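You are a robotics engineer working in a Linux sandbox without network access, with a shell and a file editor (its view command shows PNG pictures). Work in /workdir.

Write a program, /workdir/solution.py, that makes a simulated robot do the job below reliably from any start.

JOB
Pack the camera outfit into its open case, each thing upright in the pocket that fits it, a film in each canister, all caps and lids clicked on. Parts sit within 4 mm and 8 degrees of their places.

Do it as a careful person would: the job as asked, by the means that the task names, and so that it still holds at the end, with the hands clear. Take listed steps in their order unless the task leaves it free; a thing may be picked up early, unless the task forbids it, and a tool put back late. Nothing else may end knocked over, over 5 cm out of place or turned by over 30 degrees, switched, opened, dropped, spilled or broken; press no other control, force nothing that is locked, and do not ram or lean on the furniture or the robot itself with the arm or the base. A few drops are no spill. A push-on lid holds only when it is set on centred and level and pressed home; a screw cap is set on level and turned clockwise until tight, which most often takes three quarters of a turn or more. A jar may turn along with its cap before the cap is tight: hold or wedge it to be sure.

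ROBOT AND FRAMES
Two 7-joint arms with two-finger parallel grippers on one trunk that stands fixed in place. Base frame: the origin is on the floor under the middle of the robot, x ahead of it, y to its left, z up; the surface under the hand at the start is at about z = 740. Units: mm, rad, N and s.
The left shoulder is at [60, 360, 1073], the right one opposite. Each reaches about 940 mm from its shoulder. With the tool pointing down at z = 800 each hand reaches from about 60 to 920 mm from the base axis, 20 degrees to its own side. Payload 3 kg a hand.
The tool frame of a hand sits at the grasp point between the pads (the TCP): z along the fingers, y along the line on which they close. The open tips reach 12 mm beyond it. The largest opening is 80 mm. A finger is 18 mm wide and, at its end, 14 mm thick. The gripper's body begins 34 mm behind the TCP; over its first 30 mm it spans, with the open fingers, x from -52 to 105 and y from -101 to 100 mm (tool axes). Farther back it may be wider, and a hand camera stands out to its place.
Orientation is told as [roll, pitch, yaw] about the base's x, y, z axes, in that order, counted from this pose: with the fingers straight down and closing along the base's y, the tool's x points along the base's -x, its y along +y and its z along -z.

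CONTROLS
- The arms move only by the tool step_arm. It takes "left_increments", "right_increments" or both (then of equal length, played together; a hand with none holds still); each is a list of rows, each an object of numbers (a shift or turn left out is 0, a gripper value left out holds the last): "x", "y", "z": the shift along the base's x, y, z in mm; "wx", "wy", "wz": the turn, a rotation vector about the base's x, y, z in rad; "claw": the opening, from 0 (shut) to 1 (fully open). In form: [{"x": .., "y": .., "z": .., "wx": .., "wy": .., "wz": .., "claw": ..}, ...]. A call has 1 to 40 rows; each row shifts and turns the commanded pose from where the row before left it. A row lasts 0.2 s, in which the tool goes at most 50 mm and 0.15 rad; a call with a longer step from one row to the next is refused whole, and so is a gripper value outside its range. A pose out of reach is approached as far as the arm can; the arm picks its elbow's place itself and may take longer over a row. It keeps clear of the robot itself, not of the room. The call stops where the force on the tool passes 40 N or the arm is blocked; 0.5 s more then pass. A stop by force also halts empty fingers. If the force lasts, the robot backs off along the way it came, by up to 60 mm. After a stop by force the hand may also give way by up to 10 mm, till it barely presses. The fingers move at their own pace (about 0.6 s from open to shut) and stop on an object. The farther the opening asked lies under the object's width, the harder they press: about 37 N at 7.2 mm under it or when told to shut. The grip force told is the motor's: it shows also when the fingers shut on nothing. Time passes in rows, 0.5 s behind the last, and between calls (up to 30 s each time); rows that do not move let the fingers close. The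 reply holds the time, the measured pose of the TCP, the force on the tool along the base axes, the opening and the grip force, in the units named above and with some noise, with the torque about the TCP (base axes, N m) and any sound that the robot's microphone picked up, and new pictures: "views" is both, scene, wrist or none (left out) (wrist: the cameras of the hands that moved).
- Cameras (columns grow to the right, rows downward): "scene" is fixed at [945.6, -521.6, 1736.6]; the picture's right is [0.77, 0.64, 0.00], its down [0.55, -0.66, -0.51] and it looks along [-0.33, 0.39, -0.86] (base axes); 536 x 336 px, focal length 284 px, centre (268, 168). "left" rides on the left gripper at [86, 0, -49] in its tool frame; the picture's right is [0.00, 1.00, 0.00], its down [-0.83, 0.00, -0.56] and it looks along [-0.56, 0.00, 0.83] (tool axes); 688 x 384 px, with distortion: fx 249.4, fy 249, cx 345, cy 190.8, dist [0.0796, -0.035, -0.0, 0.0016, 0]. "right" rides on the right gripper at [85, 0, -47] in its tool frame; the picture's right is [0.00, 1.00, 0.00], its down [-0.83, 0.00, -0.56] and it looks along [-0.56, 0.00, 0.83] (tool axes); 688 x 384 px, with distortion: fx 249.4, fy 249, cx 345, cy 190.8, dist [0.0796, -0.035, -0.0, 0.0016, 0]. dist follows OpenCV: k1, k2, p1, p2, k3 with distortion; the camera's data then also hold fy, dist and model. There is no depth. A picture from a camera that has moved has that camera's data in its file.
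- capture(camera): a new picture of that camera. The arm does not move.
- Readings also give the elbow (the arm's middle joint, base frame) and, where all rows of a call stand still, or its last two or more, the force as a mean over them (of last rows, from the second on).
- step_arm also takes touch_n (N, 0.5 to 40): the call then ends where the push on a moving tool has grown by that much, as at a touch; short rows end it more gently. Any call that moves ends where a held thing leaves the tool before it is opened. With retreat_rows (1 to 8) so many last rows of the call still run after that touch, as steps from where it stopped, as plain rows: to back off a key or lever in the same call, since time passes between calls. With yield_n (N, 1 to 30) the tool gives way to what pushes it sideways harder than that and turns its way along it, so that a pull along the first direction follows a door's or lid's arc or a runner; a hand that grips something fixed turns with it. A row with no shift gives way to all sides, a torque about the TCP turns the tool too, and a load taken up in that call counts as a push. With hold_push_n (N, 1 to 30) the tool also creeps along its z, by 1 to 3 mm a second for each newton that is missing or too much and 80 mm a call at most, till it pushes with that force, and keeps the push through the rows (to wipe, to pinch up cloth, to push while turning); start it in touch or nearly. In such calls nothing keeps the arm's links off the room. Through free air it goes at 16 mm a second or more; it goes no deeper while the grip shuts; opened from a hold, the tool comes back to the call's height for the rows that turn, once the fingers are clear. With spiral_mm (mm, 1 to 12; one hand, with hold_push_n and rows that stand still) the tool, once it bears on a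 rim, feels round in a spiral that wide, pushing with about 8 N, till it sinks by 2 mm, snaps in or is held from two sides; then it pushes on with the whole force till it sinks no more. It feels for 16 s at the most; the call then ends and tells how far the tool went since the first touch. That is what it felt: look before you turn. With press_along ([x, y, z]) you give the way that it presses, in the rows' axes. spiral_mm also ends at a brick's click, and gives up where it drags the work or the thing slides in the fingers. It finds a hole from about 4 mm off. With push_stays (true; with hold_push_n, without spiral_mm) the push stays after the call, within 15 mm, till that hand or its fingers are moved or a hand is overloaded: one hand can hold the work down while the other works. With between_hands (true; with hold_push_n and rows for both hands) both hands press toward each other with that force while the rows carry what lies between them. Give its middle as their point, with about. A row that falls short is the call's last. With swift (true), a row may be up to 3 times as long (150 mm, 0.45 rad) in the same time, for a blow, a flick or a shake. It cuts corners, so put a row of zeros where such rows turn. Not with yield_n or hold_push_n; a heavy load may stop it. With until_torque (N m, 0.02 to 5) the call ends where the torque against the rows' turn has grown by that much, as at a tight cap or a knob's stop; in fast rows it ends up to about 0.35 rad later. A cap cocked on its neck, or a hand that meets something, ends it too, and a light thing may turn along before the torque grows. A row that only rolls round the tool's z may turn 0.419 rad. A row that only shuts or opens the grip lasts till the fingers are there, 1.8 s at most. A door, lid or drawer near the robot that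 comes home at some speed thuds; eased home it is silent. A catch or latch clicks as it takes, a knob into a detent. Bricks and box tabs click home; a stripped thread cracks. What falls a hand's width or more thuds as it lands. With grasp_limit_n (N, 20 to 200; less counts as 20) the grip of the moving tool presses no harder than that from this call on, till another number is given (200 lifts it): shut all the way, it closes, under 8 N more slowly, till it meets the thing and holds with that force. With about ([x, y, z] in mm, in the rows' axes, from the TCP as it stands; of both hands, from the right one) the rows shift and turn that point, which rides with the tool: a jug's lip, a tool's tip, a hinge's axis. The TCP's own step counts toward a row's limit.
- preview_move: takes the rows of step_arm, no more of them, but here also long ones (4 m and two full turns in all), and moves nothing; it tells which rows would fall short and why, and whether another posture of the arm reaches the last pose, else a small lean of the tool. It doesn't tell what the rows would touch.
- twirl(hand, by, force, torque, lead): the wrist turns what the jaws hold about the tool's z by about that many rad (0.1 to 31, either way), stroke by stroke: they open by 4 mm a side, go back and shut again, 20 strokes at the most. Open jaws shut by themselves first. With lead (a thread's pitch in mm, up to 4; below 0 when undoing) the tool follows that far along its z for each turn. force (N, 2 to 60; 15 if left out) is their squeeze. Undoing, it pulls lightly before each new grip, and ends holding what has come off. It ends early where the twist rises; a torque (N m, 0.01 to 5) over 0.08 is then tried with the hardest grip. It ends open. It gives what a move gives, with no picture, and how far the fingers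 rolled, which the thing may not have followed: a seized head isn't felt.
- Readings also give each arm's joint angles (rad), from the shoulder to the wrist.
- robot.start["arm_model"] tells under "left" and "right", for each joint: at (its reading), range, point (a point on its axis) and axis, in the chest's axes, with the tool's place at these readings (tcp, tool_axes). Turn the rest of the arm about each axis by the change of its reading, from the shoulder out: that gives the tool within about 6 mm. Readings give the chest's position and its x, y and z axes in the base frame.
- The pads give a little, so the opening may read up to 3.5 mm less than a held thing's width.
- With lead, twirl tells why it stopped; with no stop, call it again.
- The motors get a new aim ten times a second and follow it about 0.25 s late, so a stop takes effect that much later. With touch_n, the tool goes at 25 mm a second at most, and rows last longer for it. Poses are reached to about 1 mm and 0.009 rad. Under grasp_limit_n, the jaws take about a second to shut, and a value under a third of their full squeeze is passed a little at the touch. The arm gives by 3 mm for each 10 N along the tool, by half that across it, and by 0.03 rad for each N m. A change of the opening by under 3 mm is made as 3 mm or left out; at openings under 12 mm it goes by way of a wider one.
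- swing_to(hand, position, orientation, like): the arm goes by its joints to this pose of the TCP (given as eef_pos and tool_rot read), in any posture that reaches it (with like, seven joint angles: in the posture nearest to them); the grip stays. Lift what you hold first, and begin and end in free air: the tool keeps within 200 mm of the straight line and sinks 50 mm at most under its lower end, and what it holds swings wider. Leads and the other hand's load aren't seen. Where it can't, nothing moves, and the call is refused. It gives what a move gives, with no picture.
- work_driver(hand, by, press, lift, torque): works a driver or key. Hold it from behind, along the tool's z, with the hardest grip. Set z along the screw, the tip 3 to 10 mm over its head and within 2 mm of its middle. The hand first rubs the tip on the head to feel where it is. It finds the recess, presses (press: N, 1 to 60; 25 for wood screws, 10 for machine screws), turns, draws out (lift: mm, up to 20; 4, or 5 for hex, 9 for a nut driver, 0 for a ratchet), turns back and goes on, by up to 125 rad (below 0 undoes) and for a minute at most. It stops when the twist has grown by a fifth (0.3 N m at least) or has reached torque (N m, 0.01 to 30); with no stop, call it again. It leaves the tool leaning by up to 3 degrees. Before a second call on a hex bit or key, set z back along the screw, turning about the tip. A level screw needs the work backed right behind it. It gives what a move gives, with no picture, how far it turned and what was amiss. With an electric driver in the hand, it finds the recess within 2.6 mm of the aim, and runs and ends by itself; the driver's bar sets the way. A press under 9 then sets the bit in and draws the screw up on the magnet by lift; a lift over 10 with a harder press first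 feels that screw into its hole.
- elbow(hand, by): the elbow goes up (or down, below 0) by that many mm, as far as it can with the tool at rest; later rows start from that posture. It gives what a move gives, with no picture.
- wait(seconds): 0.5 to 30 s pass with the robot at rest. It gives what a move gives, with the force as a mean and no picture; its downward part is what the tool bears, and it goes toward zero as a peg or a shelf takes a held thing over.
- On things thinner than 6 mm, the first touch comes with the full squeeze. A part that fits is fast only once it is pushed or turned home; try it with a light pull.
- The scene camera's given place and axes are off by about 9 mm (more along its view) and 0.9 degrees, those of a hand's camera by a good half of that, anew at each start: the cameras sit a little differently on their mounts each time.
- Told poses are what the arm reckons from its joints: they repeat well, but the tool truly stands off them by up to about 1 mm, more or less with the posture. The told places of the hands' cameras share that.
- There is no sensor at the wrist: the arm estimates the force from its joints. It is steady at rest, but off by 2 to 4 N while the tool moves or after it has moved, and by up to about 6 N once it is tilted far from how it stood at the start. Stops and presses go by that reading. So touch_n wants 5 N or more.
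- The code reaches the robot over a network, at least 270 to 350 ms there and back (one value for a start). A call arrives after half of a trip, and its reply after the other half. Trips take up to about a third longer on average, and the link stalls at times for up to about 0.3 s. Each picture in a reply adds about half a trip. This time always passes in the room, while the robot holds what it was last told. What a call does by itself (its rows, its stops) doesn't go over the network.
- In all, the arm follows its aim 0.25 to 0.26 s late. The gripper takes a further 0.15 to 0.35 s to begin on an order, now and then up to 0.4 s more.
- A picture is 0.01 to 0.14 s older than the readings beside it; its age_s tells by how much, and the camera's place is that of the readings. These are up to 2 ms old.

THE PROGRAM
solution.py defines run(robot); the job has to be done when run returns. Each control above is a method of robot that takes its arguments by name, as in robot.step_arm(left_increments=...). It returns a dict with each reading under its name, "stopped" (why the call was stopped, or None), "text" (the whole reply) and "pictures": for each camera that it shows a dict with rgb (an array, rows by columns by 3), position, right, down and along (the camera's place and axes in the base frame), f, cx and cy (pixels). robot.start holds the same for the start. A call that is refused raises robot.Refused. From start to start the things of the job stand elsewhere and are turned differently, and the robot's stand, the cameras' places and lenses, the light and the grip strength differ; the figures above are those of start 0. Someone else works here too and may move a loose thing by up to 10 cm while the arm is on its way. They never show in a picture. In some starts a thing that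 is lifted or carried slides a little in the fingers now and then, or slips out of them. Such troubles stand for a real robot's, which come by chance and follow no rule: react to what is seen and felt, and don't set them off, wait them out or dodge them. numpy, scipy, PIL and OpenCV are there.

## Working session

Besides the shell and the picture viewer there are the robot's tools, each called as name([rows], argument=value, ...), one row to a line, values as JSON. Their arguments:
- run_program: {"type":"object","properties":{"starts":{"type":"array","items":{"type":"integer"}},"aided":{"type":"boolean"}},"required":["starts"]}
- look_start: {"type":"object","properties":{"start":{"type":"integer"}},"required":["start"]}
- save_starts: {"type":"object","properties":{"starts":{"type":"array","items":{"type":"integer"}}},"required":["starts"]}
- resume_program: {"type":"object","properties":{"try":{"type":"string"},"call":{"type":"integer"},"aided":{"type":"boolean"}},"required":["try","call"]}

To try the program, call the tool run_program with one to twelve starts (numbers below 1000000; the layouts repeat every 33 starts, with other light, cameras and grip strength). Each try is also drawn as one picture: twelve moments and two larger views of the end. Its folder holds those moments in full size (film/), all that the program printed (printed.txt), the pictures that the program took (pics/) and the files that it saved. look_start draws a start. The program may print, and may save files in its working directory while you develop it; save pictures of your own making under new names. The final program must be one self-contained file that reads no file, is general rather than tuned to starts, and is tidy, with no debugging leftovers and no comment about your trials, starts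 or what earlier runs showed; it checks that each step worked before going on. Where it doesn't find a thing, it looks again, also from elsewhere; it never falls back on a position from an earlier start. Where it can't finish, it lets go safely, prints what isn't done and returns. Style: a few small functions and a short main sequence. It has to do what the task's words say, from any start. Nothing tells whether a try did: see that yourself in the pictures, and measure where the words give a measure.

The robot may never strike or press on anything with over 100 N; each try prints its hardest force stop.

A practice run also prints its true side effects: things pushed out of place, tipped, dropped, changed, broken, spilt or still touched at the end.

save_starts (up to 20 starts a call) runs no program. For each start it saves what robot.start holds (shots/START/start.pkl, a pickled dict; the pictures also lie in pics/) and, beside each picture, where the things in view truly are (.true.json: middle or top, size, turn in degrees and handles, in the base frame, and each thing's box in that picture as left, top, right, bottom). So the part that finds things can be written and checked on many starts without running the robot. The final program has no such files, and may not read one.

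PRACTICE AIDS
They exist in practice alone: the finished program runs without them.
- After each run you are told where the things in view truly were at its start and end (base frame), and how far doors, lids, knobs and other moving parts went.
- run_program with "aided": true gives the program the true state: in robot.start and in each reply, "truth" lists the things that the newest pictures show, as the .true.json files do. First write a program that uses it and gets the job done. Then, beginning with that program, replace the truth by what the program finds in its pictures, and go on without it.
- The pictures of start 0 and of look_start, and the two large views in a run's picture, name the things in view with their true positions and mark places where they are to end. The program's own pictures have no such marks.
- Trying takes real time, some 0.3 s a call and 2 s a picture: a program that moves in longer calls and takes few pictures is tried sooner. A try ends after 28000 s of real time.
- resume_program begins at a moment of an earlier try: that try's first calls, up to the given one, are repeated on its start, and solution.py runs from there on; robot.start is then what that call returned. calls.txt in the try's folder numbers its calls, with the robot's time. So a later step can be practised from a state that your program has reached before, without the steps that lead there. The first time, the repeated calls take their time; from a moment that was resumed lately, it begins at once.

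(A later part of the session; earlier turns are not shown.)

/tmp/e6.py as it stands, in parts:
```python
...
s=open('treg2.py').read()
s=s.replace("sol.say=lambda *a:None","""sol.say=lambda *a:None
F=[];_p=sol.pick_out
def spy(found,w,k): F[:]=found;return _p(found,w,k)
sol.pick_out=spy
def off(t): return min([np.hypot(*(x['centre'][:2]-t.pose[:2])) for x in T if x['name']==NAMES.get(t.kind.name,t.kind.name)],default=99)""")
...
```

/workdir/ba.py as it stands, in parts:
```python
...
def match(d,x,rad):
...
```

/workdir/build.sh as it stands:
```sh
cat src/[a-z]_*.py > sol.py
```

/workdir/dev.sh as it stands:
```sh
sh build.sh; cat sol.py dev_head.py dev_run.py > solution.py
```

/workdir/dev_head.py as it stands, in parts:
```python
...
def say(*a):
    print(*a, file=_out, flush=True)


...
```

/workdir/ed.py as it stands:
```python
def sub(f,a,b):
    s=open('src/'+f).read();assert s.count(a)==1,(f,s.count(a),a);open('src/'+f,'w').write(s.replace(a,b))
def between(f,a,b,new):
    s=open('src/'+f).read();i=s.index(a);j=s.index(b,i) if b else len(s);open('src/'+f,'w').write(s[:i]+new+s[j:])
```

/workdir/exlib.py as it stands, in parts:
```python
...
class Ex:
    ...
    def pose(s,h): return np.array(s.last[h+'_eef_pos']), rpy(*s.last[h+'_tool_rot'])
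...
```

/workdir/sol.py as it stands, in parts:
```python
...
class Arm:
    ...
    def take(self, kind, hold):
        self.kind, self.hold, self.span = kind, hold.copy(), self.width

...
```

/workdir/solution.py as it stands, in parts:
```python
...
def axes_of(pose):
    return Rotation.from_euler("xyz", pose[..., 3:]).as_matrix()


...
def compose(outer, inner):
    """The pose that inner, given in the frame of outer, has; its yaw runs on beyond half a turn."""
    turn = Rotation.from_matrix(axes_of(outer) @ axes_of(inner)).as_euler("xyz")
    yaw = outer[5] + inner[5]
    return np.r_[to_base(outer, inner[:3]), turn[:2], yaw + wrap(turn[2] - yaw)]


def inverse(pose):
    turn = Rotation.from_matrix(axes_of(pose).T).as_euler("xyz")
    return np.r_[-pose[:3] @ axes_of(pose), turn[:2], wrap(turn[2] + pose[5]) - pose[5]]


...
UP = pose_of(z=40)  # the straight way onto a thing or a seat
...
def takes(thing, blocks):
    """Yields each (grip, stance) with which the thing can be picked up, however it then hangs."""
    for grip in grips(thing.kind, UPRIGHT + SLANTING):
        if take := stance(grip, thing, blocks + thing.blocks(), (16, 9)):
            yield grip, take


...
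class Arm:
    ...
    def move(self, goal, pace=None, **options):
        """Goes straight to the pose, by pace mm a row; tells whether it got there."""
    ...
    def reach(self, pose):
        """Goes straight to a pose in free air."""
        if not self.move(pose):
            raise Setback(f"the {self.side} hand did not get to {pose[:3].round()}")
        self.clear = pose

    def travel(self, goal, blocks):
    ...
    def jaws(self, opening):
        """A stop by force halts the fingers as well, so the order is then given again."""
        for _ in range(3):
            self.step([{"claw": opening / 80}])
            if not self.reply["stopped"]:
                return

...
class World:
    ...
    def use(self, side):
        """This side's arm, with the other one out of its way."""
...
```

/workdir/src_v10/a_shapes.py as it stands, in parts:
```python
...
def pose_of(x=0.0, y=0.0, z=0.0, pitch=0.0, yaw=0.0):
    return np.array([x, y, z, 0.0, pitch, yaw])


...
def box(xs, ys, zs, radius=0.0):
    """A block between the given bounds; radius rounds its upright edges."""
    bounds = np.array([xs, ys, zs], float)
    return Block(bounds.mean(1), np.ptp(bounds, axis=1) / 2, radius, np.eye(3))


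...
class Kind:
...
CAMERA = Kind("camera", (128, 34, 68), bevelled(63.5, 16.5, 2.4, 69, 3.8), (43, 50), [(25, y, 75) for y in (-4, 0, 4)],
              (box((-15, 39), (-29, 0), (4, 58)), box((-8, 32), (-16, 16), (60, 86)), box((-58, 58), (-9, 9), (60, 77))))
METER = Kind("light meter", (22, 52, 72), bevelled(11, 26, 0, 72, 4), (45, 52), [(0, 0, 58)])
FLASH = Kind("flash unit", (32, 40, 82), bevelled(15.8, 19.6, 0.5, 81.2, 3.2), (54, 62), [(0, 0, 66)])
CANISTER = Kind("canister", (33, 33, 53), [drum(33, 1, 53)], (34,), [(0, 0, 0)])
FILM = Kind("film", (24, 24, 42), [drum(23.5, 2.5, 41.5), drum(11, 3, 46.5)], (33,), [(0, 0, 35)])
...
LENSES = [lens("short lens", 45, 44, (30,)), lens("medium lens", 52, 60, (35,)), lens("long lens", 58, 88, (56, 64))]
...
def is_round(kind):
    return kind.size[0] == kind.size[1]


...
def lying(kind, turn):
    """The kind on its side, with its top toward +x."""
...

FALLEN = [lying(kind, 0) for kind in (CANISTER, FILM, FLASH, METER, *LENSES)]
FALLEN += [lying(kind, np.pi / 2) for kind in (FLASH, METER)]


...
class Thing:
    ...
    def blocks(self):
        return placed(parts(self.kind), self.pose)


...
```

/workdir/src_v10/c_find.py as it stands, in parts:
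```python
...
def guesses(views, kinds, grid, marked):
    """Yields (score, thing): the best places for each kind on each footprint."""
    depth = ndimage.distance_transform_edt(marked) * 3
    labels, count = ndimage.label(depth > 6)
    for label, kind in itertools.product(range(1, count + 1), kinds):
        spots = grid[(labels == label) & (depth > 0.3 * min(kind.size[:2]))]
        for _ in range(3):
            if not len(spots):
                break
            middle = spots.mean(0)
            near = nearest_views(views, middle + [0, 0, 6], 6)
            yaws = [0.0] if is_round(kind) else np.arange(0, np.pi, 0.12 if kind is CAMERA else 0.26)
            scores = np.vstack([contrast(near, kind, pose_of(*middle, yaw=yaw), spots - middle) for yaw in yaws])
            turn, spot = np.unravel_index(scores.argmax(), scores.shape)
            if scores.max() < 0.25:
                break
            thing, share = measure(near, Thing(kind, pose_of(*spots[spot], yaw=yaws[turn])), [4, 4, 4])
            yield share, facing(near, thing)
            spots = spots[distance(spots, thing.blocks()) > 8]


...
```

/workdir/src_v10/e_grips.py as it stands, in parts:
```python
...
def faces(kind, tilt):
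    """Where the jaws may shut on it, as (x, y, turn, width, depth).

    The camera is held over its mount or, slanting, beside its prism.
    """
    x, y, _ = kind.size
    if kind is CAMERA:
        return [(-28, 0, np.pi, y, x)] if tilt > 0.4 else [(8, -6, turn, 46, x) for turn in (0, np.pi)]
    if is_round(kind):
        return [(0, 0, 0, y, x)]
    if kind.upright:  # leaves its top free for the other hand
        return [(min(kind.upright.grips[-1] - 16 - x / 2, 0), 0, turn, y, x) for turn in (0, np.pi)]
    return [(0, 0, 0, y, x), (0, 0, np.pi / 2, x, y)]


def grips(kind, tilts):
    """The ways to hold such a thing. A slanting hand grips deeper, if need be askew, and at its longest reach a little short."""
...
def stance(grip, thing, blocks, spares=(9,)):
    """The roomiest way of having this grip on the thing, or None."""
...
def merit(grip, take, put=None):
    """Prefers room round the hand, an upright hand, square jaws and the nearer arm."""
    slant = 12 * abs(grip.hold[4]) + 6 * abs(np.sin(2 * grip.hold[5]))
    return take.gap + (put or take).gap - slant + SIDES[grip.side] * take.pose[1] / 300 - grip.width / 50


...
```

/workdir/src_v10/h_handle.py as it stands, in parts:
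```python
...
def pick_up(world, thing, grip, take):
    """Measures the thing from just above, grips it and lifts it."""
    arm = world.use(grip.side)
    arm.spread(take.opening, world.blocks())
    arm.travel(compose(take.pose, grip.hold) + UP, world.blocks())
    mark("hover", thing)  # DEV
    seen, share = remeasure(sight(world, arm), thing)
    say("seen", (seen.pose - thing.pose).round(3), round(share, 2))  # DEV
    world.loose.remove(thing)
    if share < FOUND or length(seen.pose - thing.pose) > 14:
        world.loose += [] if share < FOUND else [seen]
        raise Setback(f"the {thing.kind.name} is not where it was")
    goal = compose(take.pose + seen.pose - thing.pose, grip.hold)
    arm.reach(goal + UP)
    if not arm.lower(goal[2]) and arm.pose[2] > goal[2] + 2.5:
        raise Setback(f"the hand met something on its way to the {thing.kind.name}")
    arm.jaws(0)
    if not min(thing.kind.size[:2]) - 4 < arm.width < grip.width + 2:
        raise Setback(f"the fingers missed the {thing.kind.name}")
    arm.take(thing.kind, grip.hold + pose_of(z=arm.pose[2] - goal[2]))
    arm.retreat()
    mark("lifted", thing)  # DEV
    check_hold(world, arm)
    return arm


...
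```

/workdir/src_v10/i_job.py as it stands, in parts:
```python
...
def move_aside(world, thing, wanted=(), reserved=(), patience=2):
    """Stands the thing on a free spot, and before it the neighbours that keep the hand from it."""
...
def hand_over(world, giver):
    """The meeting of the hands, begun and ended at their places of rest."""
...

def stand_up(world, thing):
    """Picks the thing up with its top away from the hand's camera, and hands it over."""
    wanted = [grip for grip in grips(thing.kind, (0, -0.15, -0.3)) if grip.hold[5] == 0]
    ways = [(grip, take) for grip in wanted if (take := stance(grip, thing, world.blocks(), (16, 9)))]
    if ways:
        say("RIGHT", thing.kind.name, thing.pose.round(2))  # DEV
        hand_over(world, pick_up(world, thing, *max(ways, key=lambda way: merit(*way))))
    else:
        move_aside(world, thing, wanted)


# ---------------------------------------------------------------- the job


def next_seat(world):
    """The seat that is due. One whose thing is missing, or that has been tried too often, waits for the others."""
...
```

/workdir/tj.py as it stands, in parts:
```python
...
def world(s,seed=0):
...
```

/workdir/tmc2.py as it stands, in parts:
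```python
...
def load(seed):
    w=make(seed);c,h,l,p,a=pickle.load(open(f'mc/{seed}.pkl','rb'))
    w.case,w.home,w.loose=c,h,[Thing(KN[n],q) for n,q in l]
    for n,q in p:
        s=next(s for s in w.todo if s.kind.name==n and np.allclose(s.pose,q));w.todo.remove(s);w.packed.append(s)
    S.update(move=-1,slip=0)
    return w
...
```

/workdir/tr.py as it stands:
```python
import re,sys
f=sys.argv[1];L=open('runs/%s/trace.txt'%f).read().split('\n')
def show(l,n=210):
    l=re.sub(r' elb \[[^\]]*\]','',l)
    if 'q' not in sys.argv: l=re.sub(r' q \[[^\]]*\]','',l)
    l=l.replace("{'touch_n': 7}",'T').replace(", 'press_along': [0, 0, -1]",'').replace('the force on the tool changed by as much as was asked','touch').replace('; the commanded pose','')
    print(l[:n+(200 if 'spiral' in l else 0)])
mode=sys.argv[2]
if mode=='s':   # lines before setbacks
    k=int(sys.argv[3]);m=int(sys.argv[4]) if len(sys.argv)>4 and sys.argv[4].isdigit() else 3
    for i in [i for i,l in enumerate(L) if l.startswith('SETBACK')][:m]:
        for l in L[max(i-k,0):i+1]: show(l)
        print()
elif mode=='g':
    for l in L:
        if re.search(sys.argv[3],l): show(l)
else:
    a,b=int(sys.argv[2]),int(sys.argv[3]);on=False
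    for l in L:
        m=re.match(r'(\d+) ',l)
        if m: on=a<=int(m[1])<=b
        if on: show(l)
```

View /workdir/view/a.png

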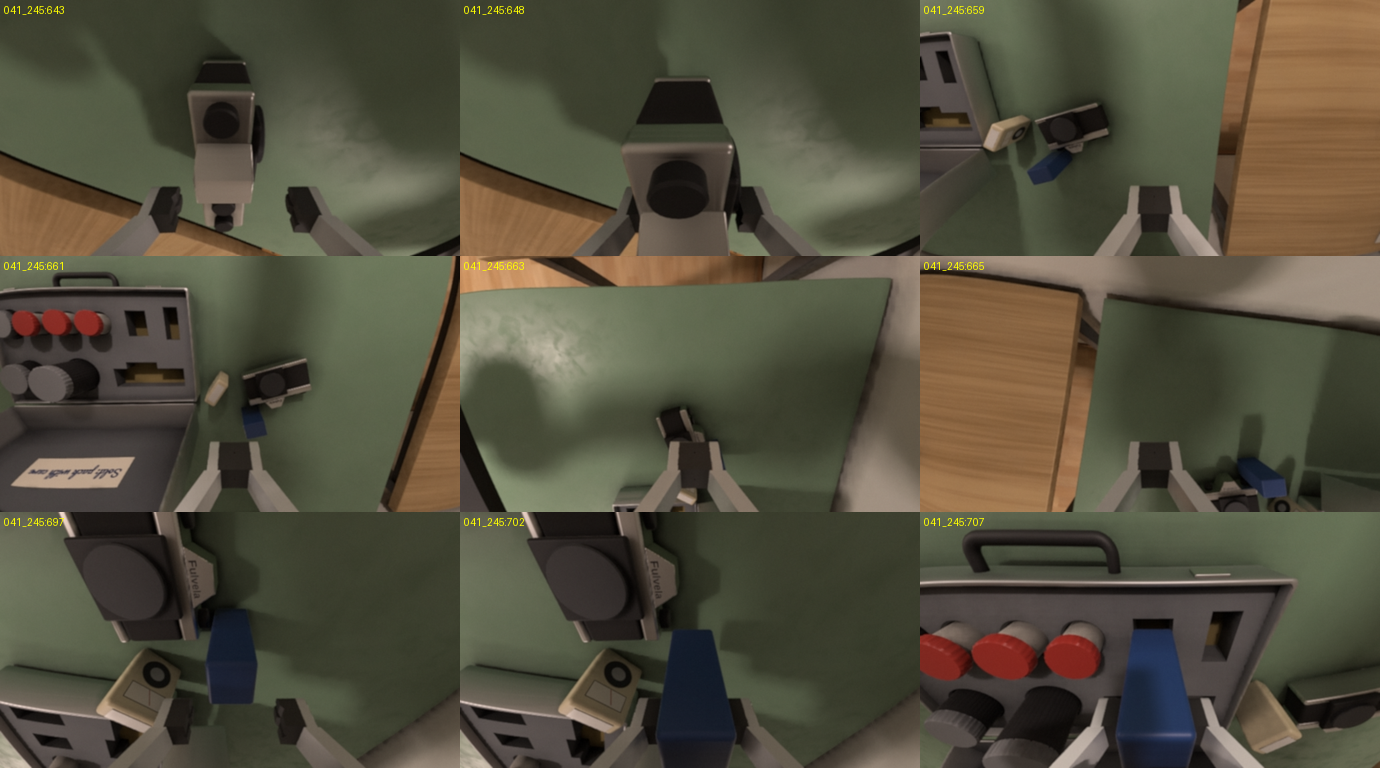

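```bash
cd /workdir && cat runs/0{16,2[1-9],30,34,37,41}_*/printed.txt | grep -i "slipped\|slid in" | sort | uniq -c | sort -rn; ls -d runs/0{16,2[1-9],30,34,37,41}_* | wc -l; for f in $(grep -l "camera slipped" runs/*/printed.txt); do echo $f $(tail -1 $f | cut -c1-100); done; for f in runs/0{2[7-9],30,34,37,41}_*/printed.txt; do grep -H "not packed" $f | cut -c1-120; done; cat src/d_plan.py | sed -n 1,75p
```

```text
     17 setback: the canister slipped
     17 setback: the camera slipped
     12 setback: the film slipped
     11 setback: the canister lid slipped
      6 setback: the short lens slipped
      6 setback: the flash unit slipped
      4 setback: the medium lens slipped
      4 setback: the long lens slipped
      4 setback: the light meter slipped
      4 setback: the camera slipped out of the fingers
      3 setback: the medium lens slipped out of the fingers
      3 setback: the long lens slipped out of the fingers
      3 setback: the flash unit slid in the fingers
      2 setback: the long lens slid in the fingers
      2 setback: the film slid in the fingers
      2 setback: the fallen light meter slipped
      1 setback: the upturned large lens cap slipped
      1 setback: the upturned canister lid slipped
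      1 setback: the small lens cap slipped
      1 setback: the short lens slipped out of the fingers
      1 setback: the large lens cap slid in the fingers
      1 setback: the film slipped out of the fingers
      1 setback: the canister slid in the fingers
142
runs/016_start50/printed.txt not packed: []
runs/021_start27/printed.txt all packed
runs/021_start28/printed.txt all packed
runs/021_start30/printed.txt not packed: camera, flash unit, light meter
runs/023_start135/printed.txt not packed: camera, flash unit, light meter
runs/023_start145/printed.txt all packed
runs/023_start150/printed.txt all packed
runs/024_start108/printed.txt all packed
runs/024_start144/printed.txt all packed
runs/024_start150/printed.txt all packed
runs/024_start155/printed.txt all packed
runs/025_start157/printed.txt all packed
runs/026_start174/printed.txt all packed
runs/027_start178/printed.txt all packed
runs/030_start213/printed.txt not packed: camera
runs/034_start223/printed.txt not packed: camera
runs/041_start237/printed.txt all packed
runs/041_start245/printed.txt not packed: camera
runs/027_start185/printed.txt:not packed: canister, film, canister lid
runs/029_start197/printed.txt:not packed: canister, film, canister lid, canister, film, canister lid, canister, film, ca
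runs/030_start213/printed.txt:not packed: camera
runs/034_start219/printed.txt:not packed: short lens, small lens cap, long lens, large lens cap
runs/034_start223/printed.txt:not packed: camera
runs/037_start234/printed.txt:not packed: canister lid
runs/041_start245/printed.txt:not packed: camera
# ---------------------------------------------------------------- reach, clearance and paths

SIDES = {"left": 1, "right": -1}
HAND = np.vstack([beads(block, size) for block, size in [
    (box((-21, 21), (-102, 102), (35, 49)), 7), (box((-28, 28), (-103, 103), (44, 102)), 18),  # palm
    (box((-10, 10), (40, 98), (104, 127)), 10), (box((-38, 38), (-92, -30), (112, 160)), 24),  # cable and its socket
    (box((29, 53), (-17, 17), (47, 84)), 7), (box((-115, -73), (-21, 21), (46, 88)), 21),  # block and camera
    (box((-80, -30), (-9, 9), (70, 98)), 9), (drum(92, 100, 290), 46)]])  # stalk and last link


def hand_beads(side, opening, held=()):
    """The left hand is the mirror image of the right one."""
    return np.vstack([HAND * [1, -SIDES[side], 1, 1]] + [beads(b, 4.5) for b in fingers(opening)] + [beads(b, 8) for b in held])


def posture(side, poses):
    """With the elbow up: whether the arm reaches each pose, its last joint's angle, and beads for wrist and forearm."""
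    shoulder, axes = np.array([60, 360 * SIDES[side], 1073]), axes_of(poses)
    back, ahead = axes[..., 2], axes[..., 0]
    centre = poses[:, :3] + 207 * back
    inward = unit(shoulder - centre - back * ((shoulder - centre) * back).sum(1, keepdims=True))
    wrist = centre + 88 * inward
    span, home = np.linalg.norm(shoulder - wrist, axis=1), unit(shoulder - wrist)
    lateral = unit(np.cross(home, [0, 0, 1]))
    bend = np.arccos(np.clip((span ** 2 + 47620) / (785.6 * span), -1, 1))[:, None] + 0.21
    forearm = home * np.cos(bend) + np.cross(lateral, home) * np.sin(bend)
    flex = np.arctan2((forearm * inward).sum(1), (forearm * back).sum(1))
    heading = np.arctan2(-home[:, 1], -home[:, 0]) - poses[:, 5]
    twist = np.arctan2((np.cross(inward, ahead) * back).sum(1), -(inward * ahead).sum(1))
    twist = -SIDES[side] * (heading + wrap(twist - heading))
    reached = (span < 717.5) & (span > 280) & (flex > -0.35) & (twist > -3.5) & (twist < 2.2 - np.abs(poses[:, 4]))
    bulge = unit(np.cross(back, inward)) * SIDES[side]
    links = [np.c_[wrist + f * forearm + b * bulge, np.full(len(poses), r)]
             for f, b, r in ((0, 0, 68), (0, 70, 72), (70, 75, 55), (140, 70, 55), (210, 0, 72), (280, 0, 72))]
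    return reached, twist, np.stack(links, 1)


def clearance(side, poses, hand, blocks):
    """The least gap between the arm and the blocks at each pose; -inf where it is out of reach."""
    reached, _, links = posture(side, poses)
    gaps = np.full(len(poses), -np.inf)
    if reached.any():
        poses, links = poses[reached], links[reached]
        points = np.concatenate([hand[:, :3] @ axes_of(poses).transpose(0, 2, 1) + poses[:, None, :3], links[..., :3]], 1)
        radii = np.r_[hand[:, 3], links[0, :, 3]]
        low, high = (points - radii[:, None]).min((0, 1)), (points + radii[:, None]).max((0, 1))
        middle, half = (low + high) / 2, (high - low) / 2
        near = [b for b in blocks if (np.abs(b.centre - middle) < np.abs(b.axes) @ b.half + half + 20).all()]
        gaps[reached] = (distance(points, near) - radii).min(1).clip(None, 20)
    return gaps


def length(shift):
    """How far the hand's parts move in such a change of pose."""
    return np.linalg.norm(shift[..., :3], axis=-1) + 110 * np.linalg.norm(shift[..., 3:], axis=-1)


def route(side, start, goal, hand, blocks):
    """Waypoints of a short, low and clear path from start to goal, or None."""
    ends = [start, goal] + [p + pose_of(x, 0, z) for p in (start, goal) for x in (0, -50) for z in (20, 45, 75, 115, 170, 250)]
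    ends += [pose_of(480, 250 * SIDES[side], TABLE + 290, yaw=p[5]) for p in (start, goal)]
    ys = np.arange(min(start[1], goal[1]) - 140, max(start[1], goal[1]) + 180, 90)
    vias = [np.r_[x, y, TABLE + z, p[3:]]
            for p, x, y, z in itertools.product((start, goal), range(420, 830, 100), ys, (130, 190, 290))]
    nodes = np.array(ends + vias)
    least = np.minimum(clearance(side, nodes[:2], hand, blocks), 2) - 1

    def clear(poses):
        margin = (least + 0.2 * length(poses[:, None] - nodes[:2])).min(1).clip(None, 14)
        return clearance(side, poses, hand, blocks) > margin

    keep = np.r_[True, True, clear(nodes[2:])]
    count, nodes = keep[:len(ends)].sum(), nodes[keep]
    height = (nodes[:, 2] + nodes[:, 2, None]) / 2 - TABLE
    cost = length(nodes - nodes[:, None]) * (1 + height / 400) + 30
```

```bash
cd /workdir && cat > tcs.py <<'EOF'
import re,glob
for f in sorted(glob.glob('runs/02[3-9]*/trace.txt')):
    L=open(f).read().split('\n')
    for i,l in enumerate(L):
        if l.startswith('SETBACK') and 'camera slipped' in l:
            j=max(k for k in range(i) if L[k].startswith(('PACK','ASIDE','RIGHT')))
            print('==',f[5:-10],L[j][:100], '| slips:', sum('slipped' in x for x in L))
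            M=[x for x in L[j:i] if re.match(r'\d+ \d',x)]
            for x in M[-3:-1]:
                x=re.sub(r' q \[.*elb \[[^\]]*\]','',x); print('  ',len(M),x.replace('; the commanded pose','')[:175])
EOF
python3 tcs.py; sed -n 590,601p runs/041_start245/calls.txt | tr '\n' ';'
```

```text
== 023_start135 PACK camera [726. 353.] left [55.    0.    0.    3.14] 4.0 6.0 | slips: 1
   13 716 1423.2 l 1   [735.7, 355.3, 820.0] [0.0, -0.002, -2.26] F [0.1, -2.1, 0.5] w 54.0  
   13 717 1425.0 l 1   [755.5, 390.2, 820.5] [0.0, -0.002, -2.26] F [-0.6, -0.3, 0.5] w 54.0  
== 023_start145 ASIDE camera [606. 353.] [492. 468.] left 0.0 6.0 | slips: 2
   11 99 216.7 l 1  claw [599.3, 345.6, 801.1] [-0.002, 0.0, -1.812] F [0.4, 0.8, 0.8] w 53.8  
   11 100 217.8 l 1   [599.2, 345.7, 829.1] [-0.002, 0.0, -1.812] F [0.8, -0.4, -0.1] w 53.8  
== 023_start150 PACK camera [657. 370.] left [55.    0.    0.    3.14] 4.0 6.0 | slips: 1
   12 577 1036.8 l 1  claw [665.6, 379.3, 795.9] [0.003, 0.0, -1.516] F [1.1, 0.9, 0.0] w 54.6  
   12 578 1038.0 l 1   [665.6, 378.9, 830.2] [0.003, 0.0, -1.516] F [1.9, -0.7, -0.9] w 54.6  
== 024_start108 PACK camera [638. 410.] left [55.    0.    0.    3.14] 4.0 6.0 | slips: 4
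   13 680 1359.0 l 1   [628.3, 415.4, 821.7] [-0.004, 0.002, 0.206] F [-0.4, 0.9, -2.0] w 54.0  
   13 681 1360.0 l 1   [590.4, 401.5, 821.3] [-0.004, -0.001, 0.206] F [0.9, -0.2, -0.3] w 54.0  
== 024_start108 PACK camera [638. 410.] left [55.    0.    0.    3.14] 4.0 6.0 | slips: 4
   15 682 1361.9 l 1  claw [590.5, 401.0, 822.0] [-0.002, 0.0, 0.206] F [1.0, -0.8, -0.2] w 17.4  
   15 683 1363.4 l 11   [590.1, 401.9, 862.5] [-0.004, 0.0, 0.206] F [-0.2, -0.5, -2.3] w 0.0 stopped in row 5 (left hand): the held thing left the tool is now the measured one 
== 024_start144 PACK camera [815. 453.] left [55.    0.    0.    3.14] 4.0 6.0 | slips: 2
   22 532 1016.0 l 3   [699.7, 114.2, 842.6] [-0.002, 0.002, 1.564] F [-1.2, -1.2, -6.4] w 45.8  
   22 533 1019.2 l 3   [650.8, 114.2, 864.8] [-0.007, 0.0, 1.567] F [0.0, -1.3, -2.5] w 32.0 stopped in row 3 (left hand): the held thing left the tool is now the measured one 
== 024_start150 PACK camera [656. 370.] left [55.    0.    0.    3.14] 4.0 6.0 | slips: 3
   12 472 892.8 l 1  claw [664.4, 379.3, 796.0] [-0.002, 0.005, -1.529] F [0.3, 0.7, -0.2] w 54.6  
   12 473 893.7 l 1   [664.0, 378.9, 830.7] [-0.002, 0.005, -1.529] F [0.8, -0.2, -1.1] w 54.6  
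== 024_start155 ASIDE camera [612. 438.] [612. 444.] left 0.0 6.0 | slips: 1
   13 126 249.5 l 1   [602.3, 435.5, 822.3] [-0.002, 0.002, -2.412] F [0.0, -0.5, -1.1] w 53.7  
   13 127 250.5 l 1   [577.8, 404.0, 822.8] [-0.002, 0.003, -2.412] F [0.3, -0.8, 0.6] w 53.7  
== 025_start157 PACK camera [377. 167.] left [55.    0.    0.    3.14] 4.0 6.0 | slips: 7
   14 1044 2027.8 l 1  claw [378.8, 157.6, 796.5] [-0.002, 0.0, 2.405] F [-0.8, 0.2, 0.9] w 54.0  
   14 1045 2029.6 l 1   [378.8, 156.8, 830.7] [-0.002, -0.002, 2.405] F [-0.5, 0.2, 1.6] w 54.0  
== 026_start174 PACK camera [613. 466.] left [55.    0.    0.    3.14] 4.0 6.0 | slips: 1
   11 598 1217.6 l 4   [605.7, 471.6, 839.7] [0.0, -0.004, 0.178] F [-0.4, 0.8, 1.7] w 38.6  
   11 600 1220.1 l 18   [606.2, 467.5, 840.9] [0.002, -0.001, 0.183] F [-0.3, -0.4, 1.0] w 0.0 stopped in row 1 (left hand): the held thing left the tool is now the measured one 
== 027_start178 PACK camera [708. 350.] left [55.    0.    0.    3.14] 4.0 6.0 | slips: 3
   8 646 1340.4 l 1  claw [712.2, 341.9, 795.3] [0.005, 0.0, 2.775] F [-0.9, -0.1, 1.6] w 46.0  
   8 647 1342.3 l 4   [712.5, 341.9, 835.7] [-0.002, -0.002, 2.775] F [0.7, -1.4, 0.1] w 31.7 stopped in row 4 (left hand): the held thing left the tool is now the measured one 
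590 1138.9 s capture;591 1140.3 s step_arm;592 1143.2 s step_arm;593 1145.2 s step_arm;594 1147.0 s step_arm;595 1147.3 s capture;596 1149.0 s elbow;597 1151.7 s step_arm;598 1152.8 s step_arm;599 1153.8 s step_arm;600 1157.3 s step_arm;601 1157.6 s capture;
```

```bash
cd /workdir && python3 - <<'EOF'
from ed import *
sub('a_shapes.py','''FALLEN = [lying(kind, 0) for kind in (CANISTER, FILM, FLASH, METER, *LENSES)]
FALLEN += [lying(kind, np.pi / 2) for kind in (FLASH, METER)]
''','''# The camera on its back, with its mount up.
SUPINE = Kind("fallen camera", (68, 128, 29), lying(CAMERA, -np.pi / 2).look, (35.5,), [(42, y, 30) for y in (-18, -12, -6)],
              (box((-30, 24), (-39, 15), (0, 46)), box((30, 52), (-58, 58), (0, 29))), CAMERA)
FALLEN = [lying(kind, 0) for kind in (CANISTER, FILM, FLASH, METER, *LENSES)]
FALLEN += [lying(kind, np.pi / 2) for kind in (FLASH, METER)] + [SUPINE]
''')
sub('e_grips.py','''    if is_round(kind):
        return [(0, 0, 0, y, x)]
''','''    if kind is SUPINE:
        return [(-3, -12, turn, 54, 54) for turn in (0, np.pi)]
    if is_round(kind):
        return [(0, 0, 0, y, x)]
''')
sub('c_find.py','0.12 if kind is CAMERA else 0.26','0.12 if kind in (CAMERA, SUPINE) else 0.26')
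sub('h_handle.py','if not min(thing.kind.size[:2]) - 4 <','if not min(*thing.kind.size[:2], grip.width) - 4 <')
between('i_job.py','def stand_up(world, thing):','# ---------------------------------------------------------------- the job','''def stand_up(world, thing):
    """Picks the thing up and hands it over; the camera, held by its mount, is instead tipped onto its foot as it is set down."""
    tilts, turn = ((-0.6, -0.45), np.pi) if thing.kind is SUPINE else ((0, -0.15, -0.3), 0)
    wanted = [grip for grip in grips(thing.kind, tilts) if grip.hold[5] == turn]
    ways = [(grip, take) for grip in wanted if (take := stance(grip, thing, world.blocks(), (16, 9)))]
    if not ways:
        return move_aside(world, thing, wanted)
    say("RIGHT", thing.kind.name, thing.pose.round(2))  # DEV
    arm = pick_up(world, thing, *max(ways, key=lambda way: merit(*way)))
    if thing.kind is SUPINE:
        return arm.take(CAMERA, pose_of(12, 17 - arm.hold[2], 31, 1.0, -np.pi / 2))
    return hand_over(world, arm)


''')
EOF
cat ed.py; grep -n -A22 "^def stand_up" src/i_job.py; cat dev_run.py; sed -n 50,80p dev_head.py
```

```text
def sub(f,a,b):
    s=open('src/'+f).read();assert s.count(a)==1,(f,s.count(a),a);open('src/'+f,'w').write(s.replace(a,b))
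def between(f,a,b,new):
    s=open('src/'+f).read();i=s.index(a);j=s.index(b,i) if b else len(s);open('src/'+f,'w').write(s[:i]+new+s[j:])
206:def stand_up(world, thing):
207-    """Picks the thing up and hands it over; the camera, held by its mount, is instead tipped onto its foot as it is set down."""
208-    tilts, turn = ((-0.6, -0.45), np.pi) if thing.kind is SUPINE else ((0, -0.15, -0.3), 0)
209-    wanted = [grip for grip in grips(thing.kind, tilts) if grip.hold[5] == turn]
210-    ways = [(grip, take) for grip in wanted if (take := stance(grip, thing, world.blocks(), (16, 9)))]
211-    if not ways:
212-        return move_aside(world, thing, wanted)
213-    say("RIGHT", thing.kind.name, thing.pose.round(2))  # DEV
214-    arm = pick_up(world, thing, *max(ways, key=lambda way: merit(*way)))
215-    if thing.kind is SUPINE:
216-        return arm.take(CAMERA, pose_of(12, 17 - arm.hold[2], 31, 1.0, -np.pi / 2))
217-    return hand_over(world, arm)
218-
219-
220-# ---------------------------------------------------------------- the job
221-
222-
223-def next_seat(world):
224-    """The seat that is due. One whose thing is missing, or that has been tried too often, waits for the others."""
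225-    at_hand = {thing.kind for thing in world.loose}
226-    due = [seat for seat in world.todo if seat is in_pocket(world.todo, seat.pose)[0]]
227-    seat = min(due, key=lambda seat: (seat.kind not in at_hand, world.tries[seat] // 7))
228-    world.tries[seat] += 1
_run = run


def mark(tag, thing):
    SPY.tag = tag + ":" + (thing.kind.name if thing else "")
    w = WORLD[0]
    SPY.extra = dict(case=w.case.copy(), thing=thing and (thing.kind.name, thing.pose.copy()), mounts={s: a.mount.copy() for s, a in w.arms.items()}, tints={s: a.tint.copy() for s, a in w.arms.items()},
                     holds={s: (a.kind.name, a.hold.copy()) for s, a in w.arms.items() if a.kind}, packed=len(w.packed),
                     loose=[(t.kind.name, t.pose.copy()) for t in w.loose])


WORLD = []
_init = World.__init__


def _new(self, robot):
    _init(self, robot); WORLD.append(self)


World.__init__ = _new


def run(robot):
    global SPY
    np.set_printoptions(suppress=True, linewidth=200)
    SPY = Spy(robot); t = time.time()
    try:
        _run(SPY)
    except Exception:
        say(traceback.format_exc()); print(traceback.format_exc()[-400:])
    say("real", time.time() - t, "cpu", time.process_time(), "MB", resource.getrusage(0).ru_maxrss // 1000)
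```

```bash
cd /workdir && cat > dev_w.py <<'EOF'


_fill, DONE = fill, []
def make_room(world): return False
def fill(world, seat):
    if DONE:
        return _fill(world, seat)
    DONE.append(1)
    world.todo = [s for s in world.todo if s.kind is CAMERA]
    thing = next(t for t in world.loose if t.kind is CAMERA)
    arm = pick_up(world, thing, *max(takes(thing, world.blocks(thing)), key=lambda way: merit(*way)))
    up = arm.pose.copy(); held = compose(arm.pose, inverse(arm.hold)); hold = arm.hold
    arm.move(compose(held + [0, 0, -8, -0.7, 0, 0], hold))
    arm.kind = None; arm.jaws(80)
    arm.move(compose(arm.pose, 2 * UP)); arm.reach(up + 2 * UP)
EOF
sh dev.sh; cat dev_w.py >> solution.py
```

```text
(no output)
```

run_program(starts=[239,240,241,244], aided=true)

```text
start 239: the program ran to its end; ended at 260 s after 128 calls; force stops 0; side effects: none; picture: runs/042_start239/film.png
truly, at the start (base frame, mm): film camera middle [778.0, 515.0, 783.0], turned -98.0 degrees; light meter middle [403.0, 406.0, 776.0], turned 165.0 degrees; flash unit middle [532.0, 328.0, 781.0], turned 145.0 degrees; short lens middle [596.0, 516.0, 762.0], turned -102.0 degrees; medium lens middle [609.0, 412.0, 770.0], turned -30.0 degrees; long lens middle [779.0, 385.0, 784.0], turned 28.0 degrees; film canister middle [647.0, -275.0, 766.0], turned -20.0 degrees; film roll middle [587.0, -260.0, 763.0], turned -54.0 degrees; film canister middle [666.0, -454.0, 766.0], turned -59.0 degrees; film roll middle [420.0, -14.0, 763.0], turned -171.0 degrees; film canister middle [766.0, -288.0, 766.0], turned 43.0 degrees; film roll middle [844.0, -326.0, 763.0], turned 73.0 degrees; small lens cap middle [461.0, -177.0, 746.0], turned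 -89.0 degrees; medium lens cap middle [758.0, -186.0, 746.0], turned -109.0 degrees; large lens cap middle [473.0, -80.0, 746.0], turned -14.0 degrees; canister lid middle [566.0, -372.0, 745.0], turned -38.0 degrees
truly, at the end (base frame, mm): film camera middle [702.0, 173.0, 795.0], turned -90.0 degrees; light meter middle [403.0, 406.0, 776.0], turned 165.0 degrees; flash unit middle [532.0, 328.0, 781.0], turned 145.0 degrees; short lens middle [596.0, 516.0, 762.0], turned -102.0 degrees; medium lens middle [609.0, 412.0, 770.0], turned -30.0 degrees; long lens middle [779.0, 385.0, 784.0], turned 28.0 degrees; film canister middle [647.0, -275.0, 766.0], turned -20.0 degrees; film roll middle [587.0, -260.0, 763.0], turned -54.0 degrees; film canister middle [666.0, -454.0, 766.0], turned -59.0 degrees; film roll middle [420.0, -14.0, 763.0], turned -171.0 degrees; film canister middle [766.0, -288.0, 766.0], turned 43.0 degrees; film roll middle [844.0, -326.0, 763.0], turned 73.0 degrees; small lens cap middle [461.0, -177.0, 746.0], turned -89.0 degrees; medium lens cap middle [758.0, -186.0, 746.0], turned -109.0 degrees; large lens cap middle [473.0, -80.0, 746.0], turned -14.0 degrees; canister lid middle [566.0, -372.0, 745.0], turned -38.0 degrees
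all packed

start 240: the program ran to its end; ended at 247 s after 114 calls; force stops 0; side effects: none; picture: runs/042_start240/film.png
truly, at the start (base frame, mm): film camera middle [616.0, 346.0, 783.0], turned -170.0 degrees; light meter middle [595.0, 565.0, 776.0], turned -66.0 degrees; flash unit middle [844.0, 473.0, 781.0], turned 132.0 degrees; short lens middle [899.0, 338.0, 762.0], turned 89.0 degrees; medium lens middle [807.0, 321.0, 770.0], turned -163.0 degrees; long lens middle [709.0, 566.0, 784.0], turned 104.0 degrees; film canister middle [805.0, -144.0, 766.0], turned -110.0 degrees; film roll middle [659.0, -133.0, 763.0], turned 120.0 degrees; film canister middle [875.0, -121.0, 766.0], turned -141.0 degrees; film roll middle [704.0, -221.0, 763.0], turned 26.0 degrees; film canister middle [785.0, -317.0, 766.0], turned 161.0 degrees; film roll middle [761.0, -400.0, 763.0], turned 128.0 degrees; small lens cap middle [528.0, -363.0, 746.0], turned -15.0 degrees; medium lens cap middle [588.0, -261.0, 746.0], turned -141.0 degrees; large lens cap middle [393.0, -367.0, 746.0], turned 97.0 degrees; canister lid middle [450.0, 25.0, 745.0], turned 135.0 degrees
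truly, at the end (base frame, mm): film camera middle [701.0, 174.0, 795.0], turned -90.0 degrees; light meter middle [595.0, 565.0, 776.0], turned -66.0 degrees; flash unit middle [844.0, 473.0, 781.0], turned 132.0 degrees; short lens middle [899.0, 338.0, 762.0], turned 89.0 degrees; medium lens middle [807.0, 321.0, 770.0], turned -163.0 degrees; long lens middle [709.0, 566.0, 784.0], turned 104.0 degrees; film canister middle [805.0, -144.0, 766.0], turned -110.0 degrees; film roll middle [659.0, -133.0, 763.0], turned 120.0 degrees; film canister middle [875.0, -121.0, 766.0], turned -141.0 degrees; film roll middle [704.0, -221.0, 763.0], turned 26.0 degrees; film canister middle [785.0, -317.0, 766.0], turned 161.0 degrees; film roll middle [761.0, -400.0, 763.0], turned 128.0 degrees; small lens cap middle [528.0, -363.0, 746.0], turned -15.0 degrees; medium lens cap middle [588.0, -261.0, 746.0], turned -141.0 degrees; large lens cap middle [393.0, -367.0, 746.0], turned 97.0 degrees; canister lid middle [450.0, 25.0, 745.0], turned 135.0 degrees
setback: the camera is not where it was
all packed

start 241: the program ran to its end; ended at 254 s after 127 calls; force stops 0; side effects: none; picture: runs/042_start241/film.png
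truly, at the start (base frame, mm): film camera middle [425.0, 287.0, 783.0], turned -125.0 degrees; light meter middle [414.0, 421.0, 776.0], turned 53.0 degrees; flash unit middle [854.0, 345.0, 781.0], turned 48.0 degrees; short lens middle [589.0, 468.0, 762.0], turned 164.0 degrees; medium lens middle [565.0, 327.0, 770.0], turned -35.0 degrees; long lens middle [683.0, 362.0, 784.0], turned 34.0 degrees; film canister middle [717.0, -196.0, 766.0], turned 27.0 degrees; film roll middle [735.0, -260.0, 763.0], turned -94.0 degrees; film canister middle [864.0, -144.0, 766.0], turned 27.0 degrees; film roll middle [850.0, -68.0, 763.0], turned -82.0 degrees; film canister middle [618.0, -446.0, 766.0], turned 3.0 degrees; film roll middle [522.0, -347.0, 763.0], turned -93.0 degrees; small lens cap middle [587.0, -142.0, 746.0], turned -145.0 degrees; medium lens cap middle [479.0, -94.0, 746.0], turned 102.0 degrees; large lens cap middle [366.0, -184.0, 746.0], turned -47.0 degrees; canister lid middle [602.0, -266.0, 745.0], turned 45.0 degrees
truly, at the end (base frame, mm): film camera middle [702.0, 173.0, 795.0], turned -90.0 degrees; light meter middle [414.0, 421.0, 776.0], turned 53.0 degrees; flash unit middle [854.0, 345.0, 781.0], turned 48.0 degrees; short lens middle [589.0, 468.0, 762.0], turned 164.0 degrees; medium lens middle [565.0, 327.0, 770.0], turned -35.0 degrees; long lens middle [683.0, 362.0, 784.0], turned 34.0 degrees; film canister middle [717.0, -196.0, 766.0], turned 27.0 degrees; film roll middle [735.0, -260.0, 763.0], turned -94.0 degrees; film canister middle [864.0, -144.0, 766.0], turned 27.0 degrees; film roll middle [850.0, -68.0, 763.0], turned -82.0 degrees; film canister middle [618.0, -446.0, 766.0], turned 3.0 degrees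; film roll middle [522.0, -347.0, 763.0], turned -93.0 degrees; small lens cap middle [587.0, -142.0, 746.0], turned -145.0 degrees; medium lens cap middle [479.0, -94.0, 746.0], turned 102.0 degrees; large lens cap middle [366.0, -184.0, 746.0], turned -47.0 degrees; canister lid middle [602.0, -266.0, 745.0], turned 45.0 degrees
all packed

start 244: the program ran to its end; ended at 253 s after 122 calls; force stops 0; side effects: none; picture: runs/042_start244/film.png
truly, at the start (base frame, mm): film camera middle [600.0, 354.0, 783.0], turned -104.0 degrees; light meter middle [855.0, 447.0, 776.0], turned -47.0 degrees; flash unit middle [831.0, 525.0, 781.0], turned 40.0 degrees; short lens middle [413.0, 102.0, 762.0], turned -125.0 degrees; medium lens middle [630.0, 517.0, 770.0], turned -11.0 degrees; long lens middle [834.0, 289.0, 784.0], turned 66.0 degrees; film canister middle [401.0, -160.0, 766.0], turned 144.0 degrees; film roll middle [811.0, -175.0, 763.0], turned -161.0 degrees; film canister middle [735.0, -382.0, 766.0], turned 54.0 degrees; film roll middle [882.0, -80.0, 763.0], turned 7.0 degrees; film canister middle [740.0, -248.0, 766.0], turned -164.0 degrees; film roll middle [805.0, -411.0, 763.0], turned 11.0 degrees; small lens cap middle [520.0, -246.0, 746.0], turned 35.0 degrees; medium lens cap middle [646.0, -255.0, 746.0], turned -146.0 degrees; large lens cap middle [655.0, -152.0, 746.0], turned 124.0 degrees; canister lid middle [622.0, -378.0, 745.0], turned -109.0 degrees
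truly, at the end (base frame, mm): film camera middle [710.0, 173.0, 795.0], turned -92.0 degrees; light meter middle [855.0, 447.0, 776.0], turned -47.0 degrees; flash unit middle [831.0, 525.0, 781.0], turned 40.0 degrees; short lens middle [413.0, 102.0, 762.0], turned -125.0 degrees; medium lens middle [630.0, 517.0, 770.0], turned -11.0 degrees; long lens middle [835.0, 289.0, 784.0], turned 67.0 degrees; film canister middle [401.0, -160.0, 766.0], turned 144.0 degrees; film roll middle [811.0, -175.0, 763.0], turned -161.0 degrees; film canister middle [735.0, -382.0, 766.0], turned 54.0 degrees; film roll middle [882.0, -80.0, 763.0], turned 7.0 degrees; film canister middle [740.0, -248.0, 766.0], turned -164.0 degrees; film roll middle [805.0, -411.0, 763.0], turned 11.0 degrees; small lens cap middle [520.0, -246.0, 746.0], turned 35.0 degrees; medium lens cap middle [646.0, -255.0, 746.0], turned -146.0 degrees; large lens cap middle [655.0, -152.0, 746.0], turned 124.0 degrees; canister lid middle [622.0, -378.0, 745.0], turned -109.0 degrees
all packed
```

```bash
cd /workdir && for s in 239 240 241 244; do echo == $s; python3 tr.py 042_start$s g '^(RIGHT|ASIDE|PACK|seen|held|stands|SETBACK|track|lowered|seated)' | cut -c1-110; done; cat > tcc.py <<'EOF'
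import pickle,sys
with open('runs/%s/log.pkl'%sys.argv[1],'rb') as h:
    last=None
    while True:
        try: d=pickle.load(h)
        except Exception: break
        t={x['name']:x for x in d.get('truth',[])}
        c=t.get('film camera'); k=next((v for n,v in t.items() if 'case' in n),None)
        if c and not d['tag'].startswith('look'): print(d.get('n'),d['tag'],c['centre'],c.get('tilt'),c.get('turn',c.get('yaw')),k and k.get('centre'))
EOF
python3 tcc.py 042_start244; python3 tcc.py 042_start239
```

```text
== 239
seen [ 0.754 -0.174  0.     0.     0.     0.006] 0.4
held [ 1.943 -0.753 -0.008  0.     0.     0.   ] 0.54
PACK camera [781. 513.] left [55.    0.    0.    3.14] 4.0 6.0
seen [ 0.211  0.13   0.     0.     0.    -0.001] 0.61
held [1.275 0.132 0.    0.    0.    0.   ] 0.66
track [ 0.226 -0.226  0.     0.     0.    -0.   ] 139 141
lowered [ 0.332  0.416 -0.344  0.005 -0.002  0.005]
seated True [ 0.332  0.416 -0.344  0.005 -0.002  0.005]
== 240
seen [ 1.645 -9.826  0.     0.     0.    -0.   ] 0.29
SETBACK the camera is not where it was
PACK camera [675. 328.] left [55.    0.    0.    3.14] 4.0 6.0
seen [ 0.427 -0.25   0.     0.     0.    -0.003] 0.58
held [ 0.592 -0.027 -0.001  0.     0.    -0.   ] 0.57
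track [ 0.884 -0.406  0.     0.     0.    -0.006] 138 141
lowered [ 0.875  0.084  0.373 -0.002 -0.002  0.   ]
seated True [ 0.875  0.084  0.373 -0.002 -0.002  0.   ]
== 241
seen [-0.135  0.558  0.     0.     0.     0.002] 0.54
held [ 0.702  0.237 -0.001 -0.     0.    -0.   ] 0.6
PACK camera [432. 281.] left [55.    0.    0.    3.14] 4.0 6.0
seen [0.571 0.598 0.    0.    0.    0.002] 0.69
held [ 0.636 -0.513 -0.003  0.     0.    -0.   ] 0.53
track [-0.315  0.699  0.     0.     0.     0.005] 135 141
lowered [ 0.043 -0.113  1.584 -0.003  0.    -0.004]
seated True [ 0.043 -0.113  1.584 -0.003  0.    -0.004]
== 244
seen [-0.165  0.649  0.     0.     0.    -0.016] 0.49
held [ 1.724  0.416 -0.003  0.     0.    -0.   ] 0.44
PACK camera [616. 359.] left [55.    0.    0.    3.14] 4.0 6.0
seen [ 0.077 -0.03   0.     0.     0.     0.   ] 0.59
held [ 0.657  0.208  0.     0.     0.    -0.   ] 0.5
track [ 4.207  1.245  0.     0.     0.    -0.032] 134 134
lowered [ 0.867 -0.26   0.001  0.002  0.002  0.002]
seated True [ 0.867 -0.26   0.001  0.002  0.002  0.002]
None start [600.0, 354.0, 783.0] 0 -104.0 None
71 hover:camera [600.0, 354.0, 783.0] 0 -104.0 None
76 lifted:camera [601.0, 354.0, 823.0] 0 -104.0 None
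104 hover:camera [611.0, 361.0, 783.0] 0 -103.0 None
109 lifted:camera [611.0, 362.0, 822.0] 0 -103.0 None
112 seat:camera [657.0, 172.0, 880.0] 0 -90.0 None
114 seat:camera [702.0, 172.0, 836.0] 0 -90.0 None
120 after:camera [710.0, 173.0, 795.0] 0 -92.0 None
None start [778.0, 515.0, 783.0] 0 -98.0 None
71 hover:camera [778.0, 515.0, 783.0] 0 -98.0 None
76 lifted:camera [779.0, 516.0, 822.0] 1 -98.0 None
106 hover:camera [775.0, 515.0, 783.0] 0 -105.0 None
111 lifted:camera [777.0, 515.0, 822.0] 0 -106.0 None
115 seat:camera [657.0, 171.0, 881.0] 0 -90.0 None
117 seat:camera [702.0, 171.0, 836.0] 0 -90.0 None
126 after:camera [702.0, 173.0, 795.0] 0 -90.0 None
```

```bash
cd /workdir && cat > dev_w.py <<'EOF'


_fill, DONE = fill, []
def make_room(world): return False
def fill(world, seat):
    if DONE:
        return _fill(world, seat)
    DONE.append(1)
    world.todo = [s for s in world.todo if s.kind is CAMERA]
    thing = next(t for t in world.loose if t.kind is CAMERA)
    grip, take = max(takes(thing, world.blocks(thing)), key=lambda way: merit(*way))
    arm = world.use(grip.side); arm.jaws(take.opening)
    up = compose(take.pose, grip.hold) + UP
    arm.travel(up, world.blocks()); world.loose.remove(thing)
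    arm.move(up - pose_of(z=22))
    arm.move(arm.aim + pose_of(*(axes_of(thing.pose) @ [0, 62, 0])), pace=5)
    arm.reach(arm.aim + UP)
EOF
sh dev.sh; cat dev_w.py >> solution.py
```

```text
(no output)
```

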